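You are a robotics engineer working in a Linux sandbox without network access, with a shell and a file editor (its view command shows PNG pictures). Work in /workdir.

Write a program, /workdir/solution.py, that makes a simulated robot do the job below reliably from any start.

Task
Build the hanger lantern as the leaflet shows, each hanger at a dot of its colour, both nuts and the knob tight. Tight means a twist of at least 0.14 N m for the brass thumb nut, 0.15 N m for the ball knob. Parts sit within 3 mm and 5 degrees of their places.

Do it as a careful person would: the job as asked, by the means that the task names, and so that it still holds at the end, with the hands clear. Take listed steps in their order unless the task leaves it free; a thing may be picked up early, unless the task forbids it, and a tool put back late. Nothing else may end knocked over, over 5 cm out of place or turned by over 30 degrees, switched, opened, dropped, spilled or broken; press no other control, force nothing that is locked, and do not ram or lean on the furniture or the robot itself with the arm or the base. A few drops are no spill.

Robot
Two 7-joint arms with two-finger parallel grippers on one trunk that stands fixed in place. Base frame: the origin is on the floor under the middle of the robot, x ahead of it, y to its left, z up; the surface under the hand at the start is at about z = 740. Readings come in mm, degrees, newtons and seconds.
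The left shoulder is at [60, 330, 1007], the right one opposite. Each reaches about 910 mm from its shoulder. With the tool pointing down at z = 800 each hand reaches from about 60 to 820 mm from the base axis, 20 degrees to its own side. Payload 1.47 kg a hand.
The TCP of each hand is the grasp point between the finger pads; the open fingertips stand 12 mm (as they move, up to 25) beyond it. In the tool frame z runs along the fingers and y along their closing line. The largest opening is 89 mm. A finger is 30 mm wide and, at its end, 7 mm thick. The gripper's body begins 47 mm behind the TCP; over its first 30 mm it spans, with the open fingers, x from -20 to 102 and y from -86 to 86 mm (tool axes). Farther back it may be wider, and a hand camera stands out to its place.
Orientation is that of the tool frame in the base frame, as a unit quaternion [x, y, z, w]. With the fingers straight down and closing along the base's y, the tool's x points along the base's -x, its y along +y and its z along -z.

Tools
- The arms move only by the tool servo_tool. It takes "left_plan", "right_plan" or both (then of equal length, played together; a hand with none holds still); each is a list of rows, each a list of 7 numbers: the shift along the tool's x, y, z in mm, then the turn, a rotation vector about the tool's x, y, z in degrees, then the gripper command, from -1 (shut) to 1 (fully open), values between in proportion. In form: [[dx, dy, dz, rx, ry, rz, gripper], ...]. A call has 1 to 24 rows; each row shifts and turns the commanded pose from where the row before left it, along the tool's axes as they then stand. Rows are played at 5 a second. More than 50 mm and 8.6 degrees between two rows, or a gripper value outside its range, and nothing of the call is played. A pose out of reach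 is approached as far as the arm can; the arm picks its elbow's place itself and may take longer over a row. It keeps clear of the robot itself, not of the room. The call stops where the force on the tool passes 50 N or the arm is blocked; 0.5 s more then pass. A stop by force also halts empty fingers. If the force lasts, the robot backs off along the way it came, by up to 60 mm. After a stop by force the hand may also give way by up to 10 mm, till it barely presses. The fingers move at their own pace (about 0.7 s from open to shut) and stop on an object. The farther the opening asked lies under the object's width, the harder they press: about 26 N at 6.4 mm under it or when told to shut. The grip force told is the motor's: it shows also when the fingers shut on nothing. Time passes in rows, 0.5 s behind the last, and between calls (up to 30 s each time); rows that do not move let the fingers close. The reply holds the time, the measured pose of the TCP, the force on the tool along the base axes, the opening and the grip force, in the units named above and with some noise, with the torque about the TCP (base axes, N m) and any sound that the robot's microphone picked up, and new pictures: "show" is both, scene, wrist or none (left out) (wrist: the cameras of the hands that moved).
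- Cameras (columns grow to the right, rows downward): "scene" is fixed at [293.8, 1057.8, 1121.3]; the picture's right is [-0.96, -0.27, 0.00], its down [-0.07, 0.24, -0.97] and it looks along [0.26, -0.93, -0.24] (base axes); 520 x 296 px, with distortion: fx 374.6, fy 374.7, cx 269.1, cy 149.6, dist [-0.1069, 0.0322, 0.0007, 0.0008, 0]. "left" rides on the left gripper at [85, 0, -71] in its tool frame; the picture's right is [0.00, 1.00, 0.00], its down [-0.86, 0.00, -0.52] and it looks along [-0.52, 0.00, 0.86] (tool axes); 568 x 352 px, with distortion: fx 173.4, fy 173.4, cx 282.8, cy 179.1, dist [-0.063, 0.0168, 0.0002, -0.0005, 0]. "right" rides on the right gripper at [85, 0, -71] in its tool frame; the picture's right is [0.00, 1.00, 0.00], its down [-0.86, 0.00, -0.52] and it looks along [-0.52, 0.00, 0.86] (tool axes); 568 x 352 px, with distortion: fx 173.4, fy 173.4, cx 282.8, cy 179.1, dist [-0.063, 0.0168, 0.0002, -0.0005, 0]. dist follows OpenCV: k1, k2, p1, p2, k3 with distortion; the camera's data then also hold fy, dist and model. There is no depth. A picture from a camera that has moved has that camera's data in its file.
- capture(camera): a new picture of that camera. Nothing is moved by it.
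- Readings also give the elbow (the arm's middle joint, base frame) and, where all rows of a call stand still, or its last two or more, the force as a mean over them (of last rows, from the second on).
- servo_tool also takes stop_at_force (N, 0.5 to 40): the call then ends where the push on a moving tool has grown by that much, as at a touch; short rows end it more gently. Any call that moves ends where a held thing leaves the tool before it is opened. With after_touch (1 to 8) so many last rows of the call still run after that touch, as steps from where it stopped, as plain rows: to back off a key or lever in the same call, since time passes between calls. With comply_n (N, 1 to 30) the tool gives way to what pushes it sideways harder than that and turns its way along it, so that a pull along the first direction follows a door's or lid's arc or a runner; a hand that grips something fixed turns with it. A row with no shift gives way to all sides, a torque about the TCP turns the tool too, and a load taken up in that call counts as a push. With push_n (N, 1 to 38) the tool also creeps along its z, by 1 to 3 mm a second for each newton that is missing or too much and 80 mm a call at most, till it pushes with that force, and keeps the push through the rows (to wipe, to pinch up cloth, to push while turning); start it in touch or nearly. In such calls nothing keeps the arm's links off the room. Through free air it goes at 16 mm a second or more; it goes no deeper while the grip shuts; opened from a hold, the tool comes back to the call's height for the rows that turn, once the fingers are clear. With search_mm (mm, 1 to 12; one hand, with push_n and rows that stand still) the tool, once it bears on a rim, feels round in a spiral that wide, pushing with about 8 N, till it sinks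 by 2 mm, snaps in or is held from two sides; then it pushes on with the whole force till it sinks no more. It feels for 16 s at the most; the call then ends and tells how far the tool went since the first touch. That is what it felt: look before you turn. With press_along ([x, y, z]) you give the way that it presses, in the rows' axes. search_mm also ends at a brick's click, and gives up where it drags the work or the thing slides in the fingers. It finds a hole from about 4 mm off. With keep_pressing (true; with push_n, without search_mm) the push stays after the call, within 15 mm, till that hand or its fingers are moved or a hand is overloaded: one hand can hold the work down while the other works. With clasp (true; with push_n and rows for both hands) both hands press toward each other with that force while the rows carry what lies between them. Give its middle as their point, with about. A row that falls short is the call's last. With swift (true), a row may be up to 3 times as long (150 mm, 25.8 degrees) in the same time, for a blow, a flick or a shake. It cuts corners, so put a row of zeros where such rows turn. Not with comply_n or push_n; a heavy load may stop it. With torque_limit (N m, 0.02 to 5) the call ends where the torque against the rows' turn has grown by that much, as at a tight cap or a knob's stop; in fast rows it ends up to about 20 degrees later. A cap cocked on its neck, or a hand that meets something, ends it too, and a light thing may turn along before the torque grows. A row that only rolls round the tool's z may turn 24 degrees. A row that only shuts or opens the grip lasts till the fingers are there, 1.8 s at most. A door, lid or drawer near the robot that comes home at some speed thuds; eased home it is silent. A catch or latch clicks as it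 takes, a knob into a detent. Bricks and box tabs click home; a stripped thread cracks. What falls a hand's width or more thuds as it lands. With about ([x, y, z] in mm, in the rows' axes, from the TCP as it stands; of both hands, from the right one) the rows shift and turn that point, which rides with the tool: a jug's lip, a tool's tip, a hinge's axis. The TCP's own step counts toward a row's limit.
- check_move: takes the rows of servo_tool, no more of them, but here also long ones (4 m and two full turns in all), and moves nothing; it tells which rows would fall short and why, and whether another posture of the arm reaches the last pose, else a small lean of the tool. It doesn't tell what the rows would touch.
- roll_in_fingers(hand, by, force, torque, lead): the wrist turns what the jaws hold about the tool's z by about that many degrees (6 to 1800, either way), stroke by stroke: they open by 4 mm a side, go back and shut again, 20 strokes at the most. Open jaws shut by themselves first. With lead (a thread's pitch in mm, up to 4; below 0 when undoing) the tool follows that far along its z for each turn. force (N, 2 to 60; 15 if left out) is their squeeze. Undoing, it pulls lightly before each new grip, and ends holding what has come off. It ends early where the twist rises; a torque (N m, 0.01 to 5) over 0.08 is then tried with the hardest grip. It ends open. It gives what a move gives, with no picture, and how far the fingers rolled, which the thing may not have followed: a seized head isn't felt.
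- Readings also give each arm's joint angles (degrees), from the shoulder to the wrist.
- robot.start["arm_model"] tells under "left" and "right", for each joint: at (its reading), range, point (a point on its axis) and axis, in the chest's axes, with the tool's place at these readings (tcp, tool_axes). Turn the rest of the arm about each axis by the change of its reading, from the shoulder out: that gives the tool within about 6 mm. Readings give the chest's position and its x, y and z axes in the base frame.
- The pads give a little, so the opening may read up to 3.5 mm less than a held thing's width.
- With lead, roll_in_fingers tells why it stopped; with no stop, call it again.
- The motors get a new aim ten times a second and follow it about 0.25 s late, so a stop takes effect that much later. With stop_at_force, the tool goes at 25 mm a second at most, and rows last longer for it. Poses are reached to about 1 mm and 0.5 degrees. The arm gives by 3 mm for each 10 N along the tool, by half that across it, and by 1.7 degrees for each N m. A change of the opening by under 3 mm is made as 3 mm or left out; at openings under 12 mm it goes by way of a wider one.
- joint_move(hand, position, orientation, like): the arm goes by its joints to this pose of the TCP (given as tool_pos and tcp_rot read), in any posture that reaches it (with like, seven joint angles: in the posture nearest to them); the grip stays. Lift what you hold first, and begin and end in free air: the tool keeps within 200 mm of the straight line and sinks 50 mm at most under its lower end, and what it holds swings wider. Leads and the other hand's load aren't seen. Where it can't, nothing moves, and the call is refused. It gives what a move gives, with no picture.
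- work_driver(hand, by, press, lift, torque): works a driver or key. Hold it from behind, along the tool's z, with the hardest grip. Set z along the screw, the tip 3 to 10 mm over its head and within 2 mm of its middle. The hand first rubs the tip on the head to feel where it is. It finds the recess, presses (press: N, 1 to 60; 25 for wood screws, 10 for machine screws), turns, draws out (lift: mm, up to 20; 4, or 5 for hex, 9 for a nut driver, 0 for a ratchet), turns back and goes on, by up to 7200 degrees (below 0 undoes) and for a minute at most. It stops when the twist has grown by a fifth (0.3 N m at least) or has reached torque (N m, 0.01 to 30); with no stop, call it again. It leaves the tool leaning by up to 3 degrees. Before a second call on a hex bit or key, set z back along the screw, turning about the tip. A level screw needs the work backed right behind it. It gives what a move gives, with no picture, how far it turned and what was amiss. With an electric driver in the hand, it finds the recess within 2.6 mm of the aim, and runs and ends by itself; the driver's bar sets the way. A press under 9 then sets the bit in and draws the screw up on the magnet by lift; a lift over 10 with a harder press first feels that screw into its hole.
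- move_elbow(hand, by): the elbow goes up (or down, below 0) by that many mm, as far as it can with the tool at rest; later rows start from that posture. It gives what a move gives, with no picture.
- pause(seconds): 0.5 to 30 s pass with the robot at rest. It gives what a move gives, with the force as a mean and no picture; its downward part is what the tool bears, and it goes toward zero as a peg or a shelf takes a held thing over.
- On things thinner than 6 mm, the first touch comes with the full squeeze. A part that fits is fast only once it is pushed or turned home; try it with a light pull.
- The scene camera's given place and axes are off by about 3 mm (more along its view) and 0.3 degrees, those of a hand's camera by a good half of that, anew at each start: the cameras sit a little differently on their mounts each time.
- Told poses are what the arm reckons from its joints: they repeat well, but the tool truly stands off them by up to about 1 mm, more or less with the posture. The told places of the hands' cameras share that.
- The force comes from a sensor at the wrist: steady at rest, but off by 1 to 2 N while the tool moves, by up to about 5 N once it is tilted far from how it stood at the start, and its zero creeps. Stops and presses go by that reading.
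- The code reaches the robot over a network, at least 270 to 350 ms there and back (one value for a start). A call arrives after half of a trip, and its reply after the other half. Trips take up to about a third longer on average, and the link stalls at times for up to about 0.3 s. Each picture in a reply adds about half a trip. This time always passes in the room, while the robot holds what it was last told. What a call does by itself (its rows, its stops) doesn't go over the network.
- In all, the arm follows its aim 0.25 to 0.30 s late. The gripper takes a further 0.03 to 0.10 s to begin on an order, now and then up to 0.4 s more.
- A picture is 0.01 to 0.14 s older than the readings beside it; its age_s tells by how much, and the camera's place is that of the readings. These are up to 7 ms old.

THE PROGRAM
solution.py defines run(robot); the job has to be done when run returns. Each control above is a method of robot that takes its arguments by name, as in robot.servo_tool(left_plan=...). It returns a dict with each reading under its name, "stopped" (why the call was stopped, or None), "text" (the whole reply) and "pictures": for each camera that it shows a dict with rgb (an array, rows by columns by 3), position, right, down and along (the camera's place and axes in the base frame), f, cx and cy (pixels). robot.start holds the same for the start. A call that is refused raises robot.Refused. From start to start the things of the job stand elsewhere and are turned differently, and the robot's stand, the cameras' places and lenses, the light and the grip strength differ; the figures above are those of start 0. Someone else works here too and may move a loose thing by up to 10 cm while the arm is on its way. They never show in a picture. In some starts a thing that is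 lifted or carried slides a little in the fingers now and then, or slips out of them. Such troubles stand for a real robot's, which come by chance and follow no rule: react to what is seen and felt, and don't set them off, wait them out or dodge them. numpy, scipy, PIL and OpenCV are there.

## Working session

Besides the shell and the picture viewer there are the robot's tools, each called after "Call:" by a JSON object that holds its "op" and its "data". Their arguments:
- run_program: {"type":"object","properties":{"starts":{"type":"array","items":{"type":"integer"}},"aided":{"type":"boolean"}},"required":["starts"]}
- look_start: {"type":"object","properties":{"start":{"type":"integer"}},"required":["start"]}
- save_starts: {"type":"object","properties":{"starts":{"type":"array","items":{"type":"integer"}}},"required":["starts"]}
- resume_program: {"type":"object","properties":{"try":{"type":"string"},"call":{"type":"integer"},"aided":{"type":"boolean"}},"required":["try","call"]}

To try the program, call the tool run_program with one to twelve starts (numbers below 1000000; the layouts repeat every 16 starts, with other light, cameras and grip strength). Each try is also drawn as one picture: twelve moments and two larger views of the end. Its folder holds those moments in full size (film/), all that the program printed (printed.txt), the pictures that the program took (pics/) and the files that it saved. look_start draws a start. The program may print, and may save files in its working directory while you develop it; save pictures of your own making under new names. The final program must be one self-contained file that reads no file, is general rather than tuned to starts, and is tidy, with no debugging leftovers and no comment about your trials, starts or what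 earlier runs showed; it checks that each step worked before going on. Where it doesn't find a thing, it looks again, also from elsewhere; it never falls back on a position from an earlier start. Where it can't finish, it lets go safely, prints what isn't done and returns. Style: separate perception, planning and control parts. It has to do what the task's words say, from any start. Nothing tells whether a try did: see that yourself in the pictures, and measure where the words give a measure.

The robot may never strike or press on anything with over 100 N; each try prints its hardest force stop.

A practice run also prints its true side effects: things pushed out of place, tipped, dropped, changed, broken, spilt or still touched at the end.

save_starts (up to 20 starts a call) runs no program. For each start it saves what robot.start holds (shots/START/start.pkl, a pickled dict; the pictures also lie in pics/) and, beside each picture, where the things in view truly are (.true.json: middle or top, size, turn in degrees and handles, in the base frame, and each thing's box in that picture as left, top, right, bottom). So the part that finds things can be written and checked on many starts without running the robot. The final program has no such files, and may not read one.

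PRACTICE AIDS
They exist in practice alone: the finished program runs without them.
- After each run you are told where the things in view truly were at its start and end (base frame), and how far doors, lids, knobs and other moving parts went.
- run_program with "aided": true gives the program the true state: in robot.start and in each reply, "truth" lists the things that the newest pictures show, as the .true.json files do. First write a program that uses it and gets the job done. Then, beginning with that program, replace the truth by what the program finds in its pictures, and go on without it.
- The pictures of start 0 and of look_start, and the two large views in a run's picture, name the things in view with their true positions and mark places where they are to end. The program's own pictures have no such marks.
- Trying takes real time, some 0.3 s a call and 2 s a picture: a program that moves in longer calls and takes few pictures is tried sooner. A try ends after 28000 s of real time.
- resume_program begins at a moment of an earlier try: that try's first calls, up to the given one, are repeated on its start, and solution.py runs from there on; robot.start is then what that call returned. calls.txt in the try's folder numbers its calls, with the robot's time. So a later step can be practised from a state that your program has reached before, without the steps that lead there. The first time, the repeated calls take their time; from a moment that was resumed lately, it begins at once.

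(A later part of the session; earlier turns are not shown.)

```bash
cd /workdir && cat > sm.sh <<'EOF'
#!/bin/bash
# sm.sh run : one-line events
grep -v "^   #\|lantern \[\|SEARCH\|^      0\|hold \[\|HEIGHT\|measure\| take \|inspect\|heard\|CAL\|DOTS\|^==\|stroke" runs/$1/log.txt | awk '/truth/ && /hanger/ && !/\] -?0.0 [01] /{print; next} /truth/ && !/hanger/ && !/ 0 \[/ {print; next} !/truth/{print}' | sed 's/  */ /g;s/Trying again, as/T:/' | cut -c1-130 | uniq
EOF
chmod +x sm.sh; ./sm.sh 028_start34 | sed -n '/DROP nut 80/,$p'; echo ==37;  ./sm.sh 028_start37 | sed -n '/DROP candle/,$p'; for s in 39 42; do echo == $s; ./sm.sh 028_start$s; done
```

```text
DROP nut 80
T: the nut slipped out of the fingers.
RECOVERED nut #183 354s [545.7 185.3 749.4] y0.0 t0.0
 PLAN left az75 l55 c21 [43, 12, 0, 132, -48, 76, 147] 2.9s
DROP candle 30
T: the candle slipped out of the fingers.
 truth battery candle [-336.0, 357.0, 23.0] 84.0 90 [-6.0, 51.0]
T: no arm reaches there clear of other things.
GIVE UP candle
 PLAN left az15 l78 c24 [31, 44, 0, 126, 48, -71, -7] 3.0s
DROP sleeve 60
T: the sleeve slipped out of the fingers.
RECOVERED sleeve #264 710s [707.3 234.1 748.7] y0.2 t0.0
dev stop
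END #264 710s real 938
==37
DROP candle 30
T: the candle slipped out of the fingers.
 truth battery candle [428.0, 262.0, 772.0] -162.0 90 [740.0, 803.0]
 PLAN left az-72 l55 c20 [-38, 36, 0, 130, -119, -61, 15] 1.8s
 truth battery candle [428.0, 262.0, 772.0] -162.0 90 [740.0, 803.0]
 truth battery candle [427.0, 262.0, 809.0] -163.0 90 [777.0, 841.0]
 - #263 608s stand_up
 PLAN left az120 l-35 c9 [-19, 18, 0, 128, -123, -42, -125] 0.5s
 REFUSED joint_move it found no way there; nothing moved
 truth battery candle [472.0, 267.0, 838.0] 74.0 1 [788.0, 889.0]
RECOVERED candle #277 635s [472.2 265.8 748.4] y-1.5 t0.0
 PLAN left az15 l78 c26 [28, 43, 0, 130, 44, -73, -5] 2.9s
DROP sleeve 60
T: the sleeve slipped out of the fingers.
 truth frosted sleeve [742.0, 336.0, 779.0] -8.0 89 [737.0, 821.0]
 PLAN left az83 l35 c15 [17, 56, 0, 59, -36, 75, 112] 0.9s
 - #312 746s stand_up
 PLAN left az0 l-54 c6 [14, 37, 0, 84, 13, 112, 13] 0.9s
 truth frosted sleeve [431.0, 175.0, 856.0] -54.0 179 [788.0, 924.0]
 truth frosted sleeve [431.0, 175.0, 816.0] -55.0 180 [749.0, 884.0]
RECOVERED sleeve #324 770s [431. 174.2 748.8] y-2.0 t0.0
dev stop
END #324 770s real 980
== 39
 PLAN right az90 l21 c4 [12, 6, 0, 99, 21, 72, -84] 0.7s
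DROP yellow hanger 1
 PLAN right az90 l20 c1 [14, 7, 0, 98, 21, 72, -82] 0.2s
T: the yellow hanger slipped out of the fingers.
 FALLEN 2 1.0s 0.41 [ 904.1 -120.9 744.7] y178.9 t57.4 mid [ 778.6 -118.6 780.4]
 FALLEN 2 1.0s 0.57 [ 905.2 -121.6 745.2] y178.1 t57.4 mid [ 779.8 -118.8 781. ]
 truth yellow hanger [779.0, -120.0, 780.0] 179.0 123 [674.0, 886.0]
 PLAN right az88 l-21 c18 [35, 29, 0, 104, -84, 50, 20] 0.3s
 - #58 116s stand_up
 PLAN right az-90 l-23 c9 [12, 6, 0, 101, 24, 70, 95] 3.0s
 REFUSED joint_move it found no way there; nothing moved
 truth yellow hanger [594.0, -119.0, 915.0] -1.0 179 [789.0, 1040.0]
 truth yellow hanger [593.0, -120.0, 877.0] 0.0 179 [751.0, 1003.0]
RECOVERED yellow hanger #78 161s [ 553.8 -119. 752. ] y0.2 t1.1
 PLAN right az90 l20 c4 [12, 7, 0, 98, 21, 73, -84] 0.6s
 truth yellow hanger [593.0, -120.0, 877.0] 0.0 179 [751.0, 1003.0]
 truth yellow hanger [593.0, -120.0, 915.0] 0.0 179 [789.0, 1041.0]
DROP yellow hanger 4
 PLAN right az90 l20 c1 [13, 7, 0, 98, 21, 72, -82] 0.2s
T: the yellow hanger slipped out of the fingers.
 FALLEN 2 0.9s 0.45 [ 665. -212.5 919.6] y87.7 t141.7 mid [ 666.1 -260.4 798.2]
 FALLEN 2 0.9s 0.52 [ 664.2 -408.1 742.4] y89.4 t53.4 mid [ 664.4 -285.4 786.8]
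 truth yellow hanger [664.0, -287.0, 788.0] 90.0 54 [677.0, 899.0]
T: no arm reaches there clear of other things.
GIVE UP yellow hanger
T: no arm reaches there clear of other things.
SKIP teal hanger
T: no arm reaches there clear of other things.
SKIP teal hanger
T: no arm reaches there clear of other things.
 PLAN left az-15 l0 c8 [6, 17, 0, 122, 0, 42, -9] 1.9s
DROP nut 150
T: the nut slipped out of the fingers.
RECOVERED nut #129 259s [551.4 273.9 749.1] y0.1 t0.0
 PLAN left az-15 l-0 c9 [7, 17, 0, 122, 0, 42, -8] 1.8s
DROP nut 230
T: the nut slipped out of the fingers.
RECOVERED nut #148 294s [551.6 272.1 749.3] y-0.0 t0.0
 PLAN left az45 l24 c20 [8, 16, 0, 126, -41, 30, 88] 1.2s
DROP knob 100
T: the knob slipped out of the fingers.
RECOVERED knob #173 335s [602.3 309.8 749.2] y-0.0 t0.0
 PLAN left az-15 l-0 c9 [7, 17, 0, 122, 0, 42, -8] 1.9s
DROP nut 80
T: the nut slipped out of the fingers.
RECOVERED nut #193 368s [551.5 272.5 749. ] y-0.0 t0.0
 PLAN left az45 l24 c21 [8, 16, 0, 126, -41, 30, 87] 1.6s
DROP knob 200
T: the knob slipped out of the fingers.
RECOVERED knob #212 402s [570. 286.2 743.3] y0.0 t0.0
 PLAN left az75 l45 c25 [49, 8, 0, 130, -38, 75, 145] 2.9s
DROP candle 30
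T: the candle slipped out of the fingers.
 truth battery candle [474.0, 249.0, 772.0] 111.0 90 [741.0, 802.0]
 PLAN left az-159 l35 c18 [2, 33, 0, 94, 13, 86, -162] 0.7s
 truth battery candle [474.0, 249.0, 772.0] 111.0 90 [741.0, 802.0]
 truth battery candle [474.0, 249.0, 809.0] 111.0 90 [779.0, 839.0]
 - #252 505s stand_up
 PLAN left az-60 l-54 c7 [41, 44, 0, 82, -16, 107, -16] 1.4s
 truth battery candle [417.0, 115.0, 837.0] -176.0 1 [786.0, 887.0]
RECOVERED candle #266 534s [417.3 116. 749.1] y2.1 t0.0
T: no arm reaches there clear of other things.
SKIP sleeve
T: no arm reaches there clear of other things.
dev stop
END #271 545s real 697
== 42
 PLAN right az90 l20 c4 [-4, 5, 0, 99, 21, 79, -98] 0.6s
DROP yellow hanger 1
 PLAN right az90 l20 c1 [-3, 5, 0, 100, 21, 78, -97] 0.3s
T: the yellow hanger slipped out of the fingers.
 FALLEN 2 1.1s 0.32 [ 933.4 -270.8 746.6] y179.7 t57.7 mid [ 807.7 -270.9 781.8]
 FALLEN 2 1.0s 0.46 [ 935.7 -270.8 745.2] y-179.2 t57.6 mid [ 810.1 -271.2 780.5]
 truth yellow hanger [809.0, -270.0, 780.0] -180.0 123 [674.0, 886.0]
 PLAN right az91 l-23 c17 [16, 22, 0, 114, -103, 36, 26] 0.4s
 - #58 107s stand_up
 - #58 107s put_back
T: no arm reaches there clear of other things.
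 FALLEN 2 1.1s 0.46 [ 938.7 -270.7 745.2] y-179.9 t57.7 mid [ 813. -271.3 780.3]
 truth yellow hanger [811.0, -271.0, 780.0] -180.0 123 [674.0, 886.0]
 PLAN right az90 l-22 c17 [16, 23, 0, 114, -103, 36, 26] 0.5s
 - #78 147s stand_up
 - #78 147s put_back
T: no arm reaches there clear of other things.
 FALLEN 2 1.0s 0.45 [ 730.4 -272.2 878.5] y-178.9 t122.3 mid [ 816. -271.7 779.9]
 truth yellow hanger [814.0, -271.0, 780.0] -180.0 123 [674.0, 886.0]
 PLAN right az91 l-23 c17 [15, 23, 0, 113, -104, 35, 26] 0.4s
 - #98 187s stand_up
 - #98 187s put_back
T: no arm reaches there clear of other things.
 FALLEN 2 1.0s 0.44 [ 944.4 -270.5 745. ] y-179.1 t57.7 mid [ 818.7 -271.9 780. ]
 truth yellow hanger [817.0, -271.0, 780.0] -180.0 123 [674.0, 886.0]
 PLAN right az91 l-22 c17 [15, 24, 0, 112, -104, 35, 26] 0.4s
 - #118 226s stand_up
 - #118 226s put_back
T: no arm reaches there clear of other things.
 FALLEN 2 0.9s 0.45 [ 947.2 -272.3 744.9] y179.7 t57.7 mid [ 821.5 -273.1 780.1]
 truth yellow hanger [820.0, -273.0, 780.0] -180.0 123 [674.0, 886.0]
 PLAN right az90 l-21 c17 [15, 24, 0, 112, -103, 35, 25] 0.2s
 - #138 265s stand_up
 - #138 265s put_back
T: no arm reaches there clear of other things.
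GIVE UP yellow hanger
T: no arm reaches there clear of other things.
SKIP teal hanger
T: no arm reaches there clear of other things.
SKIP teal hanger
T: no arm reaches there clear of other things.
 PLAN left az-15 l5 c12 [23, 21, 0, 116, -1, 38, 9] 2.0s
DROP nut 150
T: the nut slipped out of the fingers.
RECOVERED nut #172 327s [559.9 114.9 748.4] y0.1 t0.0
 PLAN left az-15 l5 c13 [24, 21, 0, 116, -1, 38, 10] 1.9s
DROP nut 230
T: the nut slipped out of the fingers.
RECOVERED nut #190 360s [559.4 114.1 749.2] y-0.0 t0.0
 PLAN left az15 l5 c10 [16, 23, 0, 112, -4, 41, 34] 2.0s
DROP knob 100
T: the knob slipped out of the fingers.
RECOVERED knob #213 400s [596.4 182.4 748.6] y-0.0 t0.0
 PLAN left az-15 l5 c12 [24, 21, 0, 116, -1, 38, 10] 2.1s
DROP nut 80
T: the nut slipped out of the fingers.
RECOVERED nut #232 431s [556.5 112.3 748.4] y-0.0 t0.0
 PLAN left az15 l5 c9 [16, 23, 0, 112, -4, 41, 34] 2.0s
DROP knob 200
T: the knob slipped out of the fingers.
T: no arm reaches there clear of other things.
GIVE UP knob
 PLAN left az60 l55 c21 [64, 18, 0, 124, -43, 81, 148] 2.8s
DROP candle 30
T: the candle slipped out of the fingers.
 truth battery candle [472.0, 135.0, 772.0] -97.0 90 [740.0, 803.0]
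 PLAN left az173 l-35 c24 [22, -4, 0, 152, -100, 9, -67] 1.8s
 truth battery candle [472.0, 135.0, 772.0] -97.0 90 [740.0, 803.0]
 truth battery candle [472.0, 135.0, 810.0] -97.0 90 [778.0, 841.0]
 - #290 560s stand_up
 PLAN left az-120 l55 c10 [3, 20, 0, 124, 49, 76, -147] 0.5s
 SLID
 truth battery candle [420.0, 130.0, 832.0] -84.0 180 [782.0, 882.0]
 truth battery candle [421.0, 131.0, 830.0] -84.0 179 [779.0, 880.0]
 truth battery candle [421.0, 131.0, 830.0] -84.0 180 [779.0, 880.0]
 truth battery candle [420.0, 129.0, 830.0] -84.0 180 [780.0, 880.0]
 truth battery candle [419.0, 131.0, 830.0] -84.0 180 [780.0, 880.0]
 truth battery candle [421.0, 129.0, 830.0] -84.0 180 [780.0, 880.0]
 truth battery candle [422.0, 133.0, 830.0] -84.0 179 [780.0, 880.0]
 truth battery candle [420.0, 128.0, 830.0] -84.0 179 [780.0, 880.0]
 truth battery candle [420.0, 133.0, 830.0] -84.0 179 [780.0, 880.0]
 truth battery candle [421.0, 128.0, 830.0] -84.0 179 [780.0, 880.0]
 truth battery candle [423.0, 131.0, 830.0] -85.0 179 [780.0, 880.0]
 - #336 631s put_back
 truth battery candle [474.0, 135.0, 809.0] -96.0 89 [778.0, 841.0]
T: the candle does not come down in its place.
 truth battery candle [470.0, 133.0, 772.0] -97.0 90 [741.0, 802.0]
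 PLAN left az-7 l-35 c16 [20, 42, 0, 78, 7, 94, 11] 0.9s
 truth battery candle [470.0, 133.0, 772.0] -97.0 90 [741.0, 802.0]
 truth battery candle [470.0, 134.0, 809.0] -97.0 90 [778.0, 840.0]
 - #361 684s stand_up
 PLAN left az-120 l55 c7 [-6, 47, 0, 79, 42, 93, -139] 0.5s
RECOVERED candle #374 709s [581.4 204.8 748.3] y-2.6 t0.0
 PLAN left az30 l78 c26 [43, 30, 0, 117, -98, 71, 146] 2.9s
DROP sleeve 60
T: the sleeve slipped out of the fingers.
RECOVERED sleeve #400 760s [672.7 143.6 748.1] y0.5 t0.0
dev stop
END #400 760s real 955
```

View /workdir/runs/028_start34/film.png

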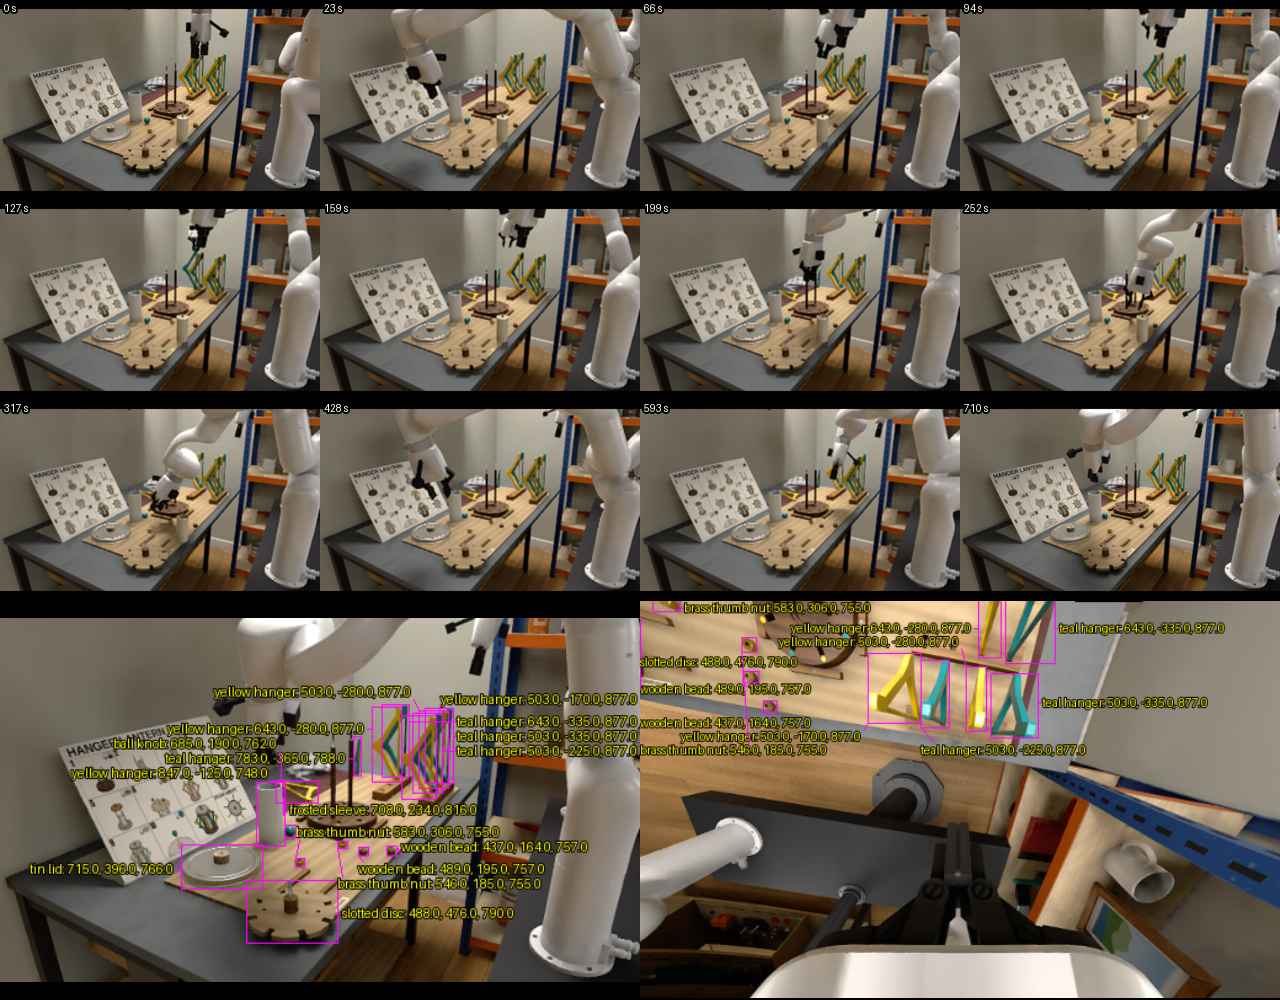

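```bash
cd /workdir && ls && wc -l src/*.py && cat b.sh
```

```text
__pycache__
b.sh
cal0.py
data.py
dev.py
ed.py
exp
kin0.py
lens.pkl
lg.sh
lib0.py
m1.py
m2.py
m3.py
m4.py
m5.py
mot0.py
pics
rp.py
runs
seat.pkl
sheet.py
shots
sm.sh
solution.py
src
start0
t1.py
t10.py
t11.py
t12.py
t13.py
t14.py
t15.py
t16.py
t17.py
t18.py
t19.py
t2.py
t20.py
t21.py
t22.py
t23.py
t24.py
t25.py
t26.py
t27.py
t28.py
t29.py
t3.py
t30.py
t31.py
t32.py
t33.py
t34.py
t35.py
t36.py
t4.py
t5.py
t6.py
t7.py
t8.py
t9.py
v
   116 src/10_geometry.py
   128 src/20_solids.py
   113 src/25_parts.py
   141 src/27_kinds.py
   188 src/30_vision.py
   129 src/32_find.py
    62 src/34_track.py
    76 src/40_kin.py
   147 src/42_bench.py
   273 src/50_plan.py
   196 src/60_hand.py
   529 src/70_job.py
  2098 total
#!/bin/bash
# b.sh final | b.sh dev [stop-expression] [resume-checkpoint]
cd /workdir; cat src/*.py > solution.py
if [ "$1" = dev ]; then
  cat exp/trace.py >> solution.py
  echo "STOP = ${2:-None}" >> solution.py
  echo "RESUME = '/workdir/runs/$3'" >> solution.py
  [ -f exp/patch.py ] && cat exp/patch.py >> solution.py
fi
python -c "exec(open('solution.py').read())" && wc -l solution.py
```

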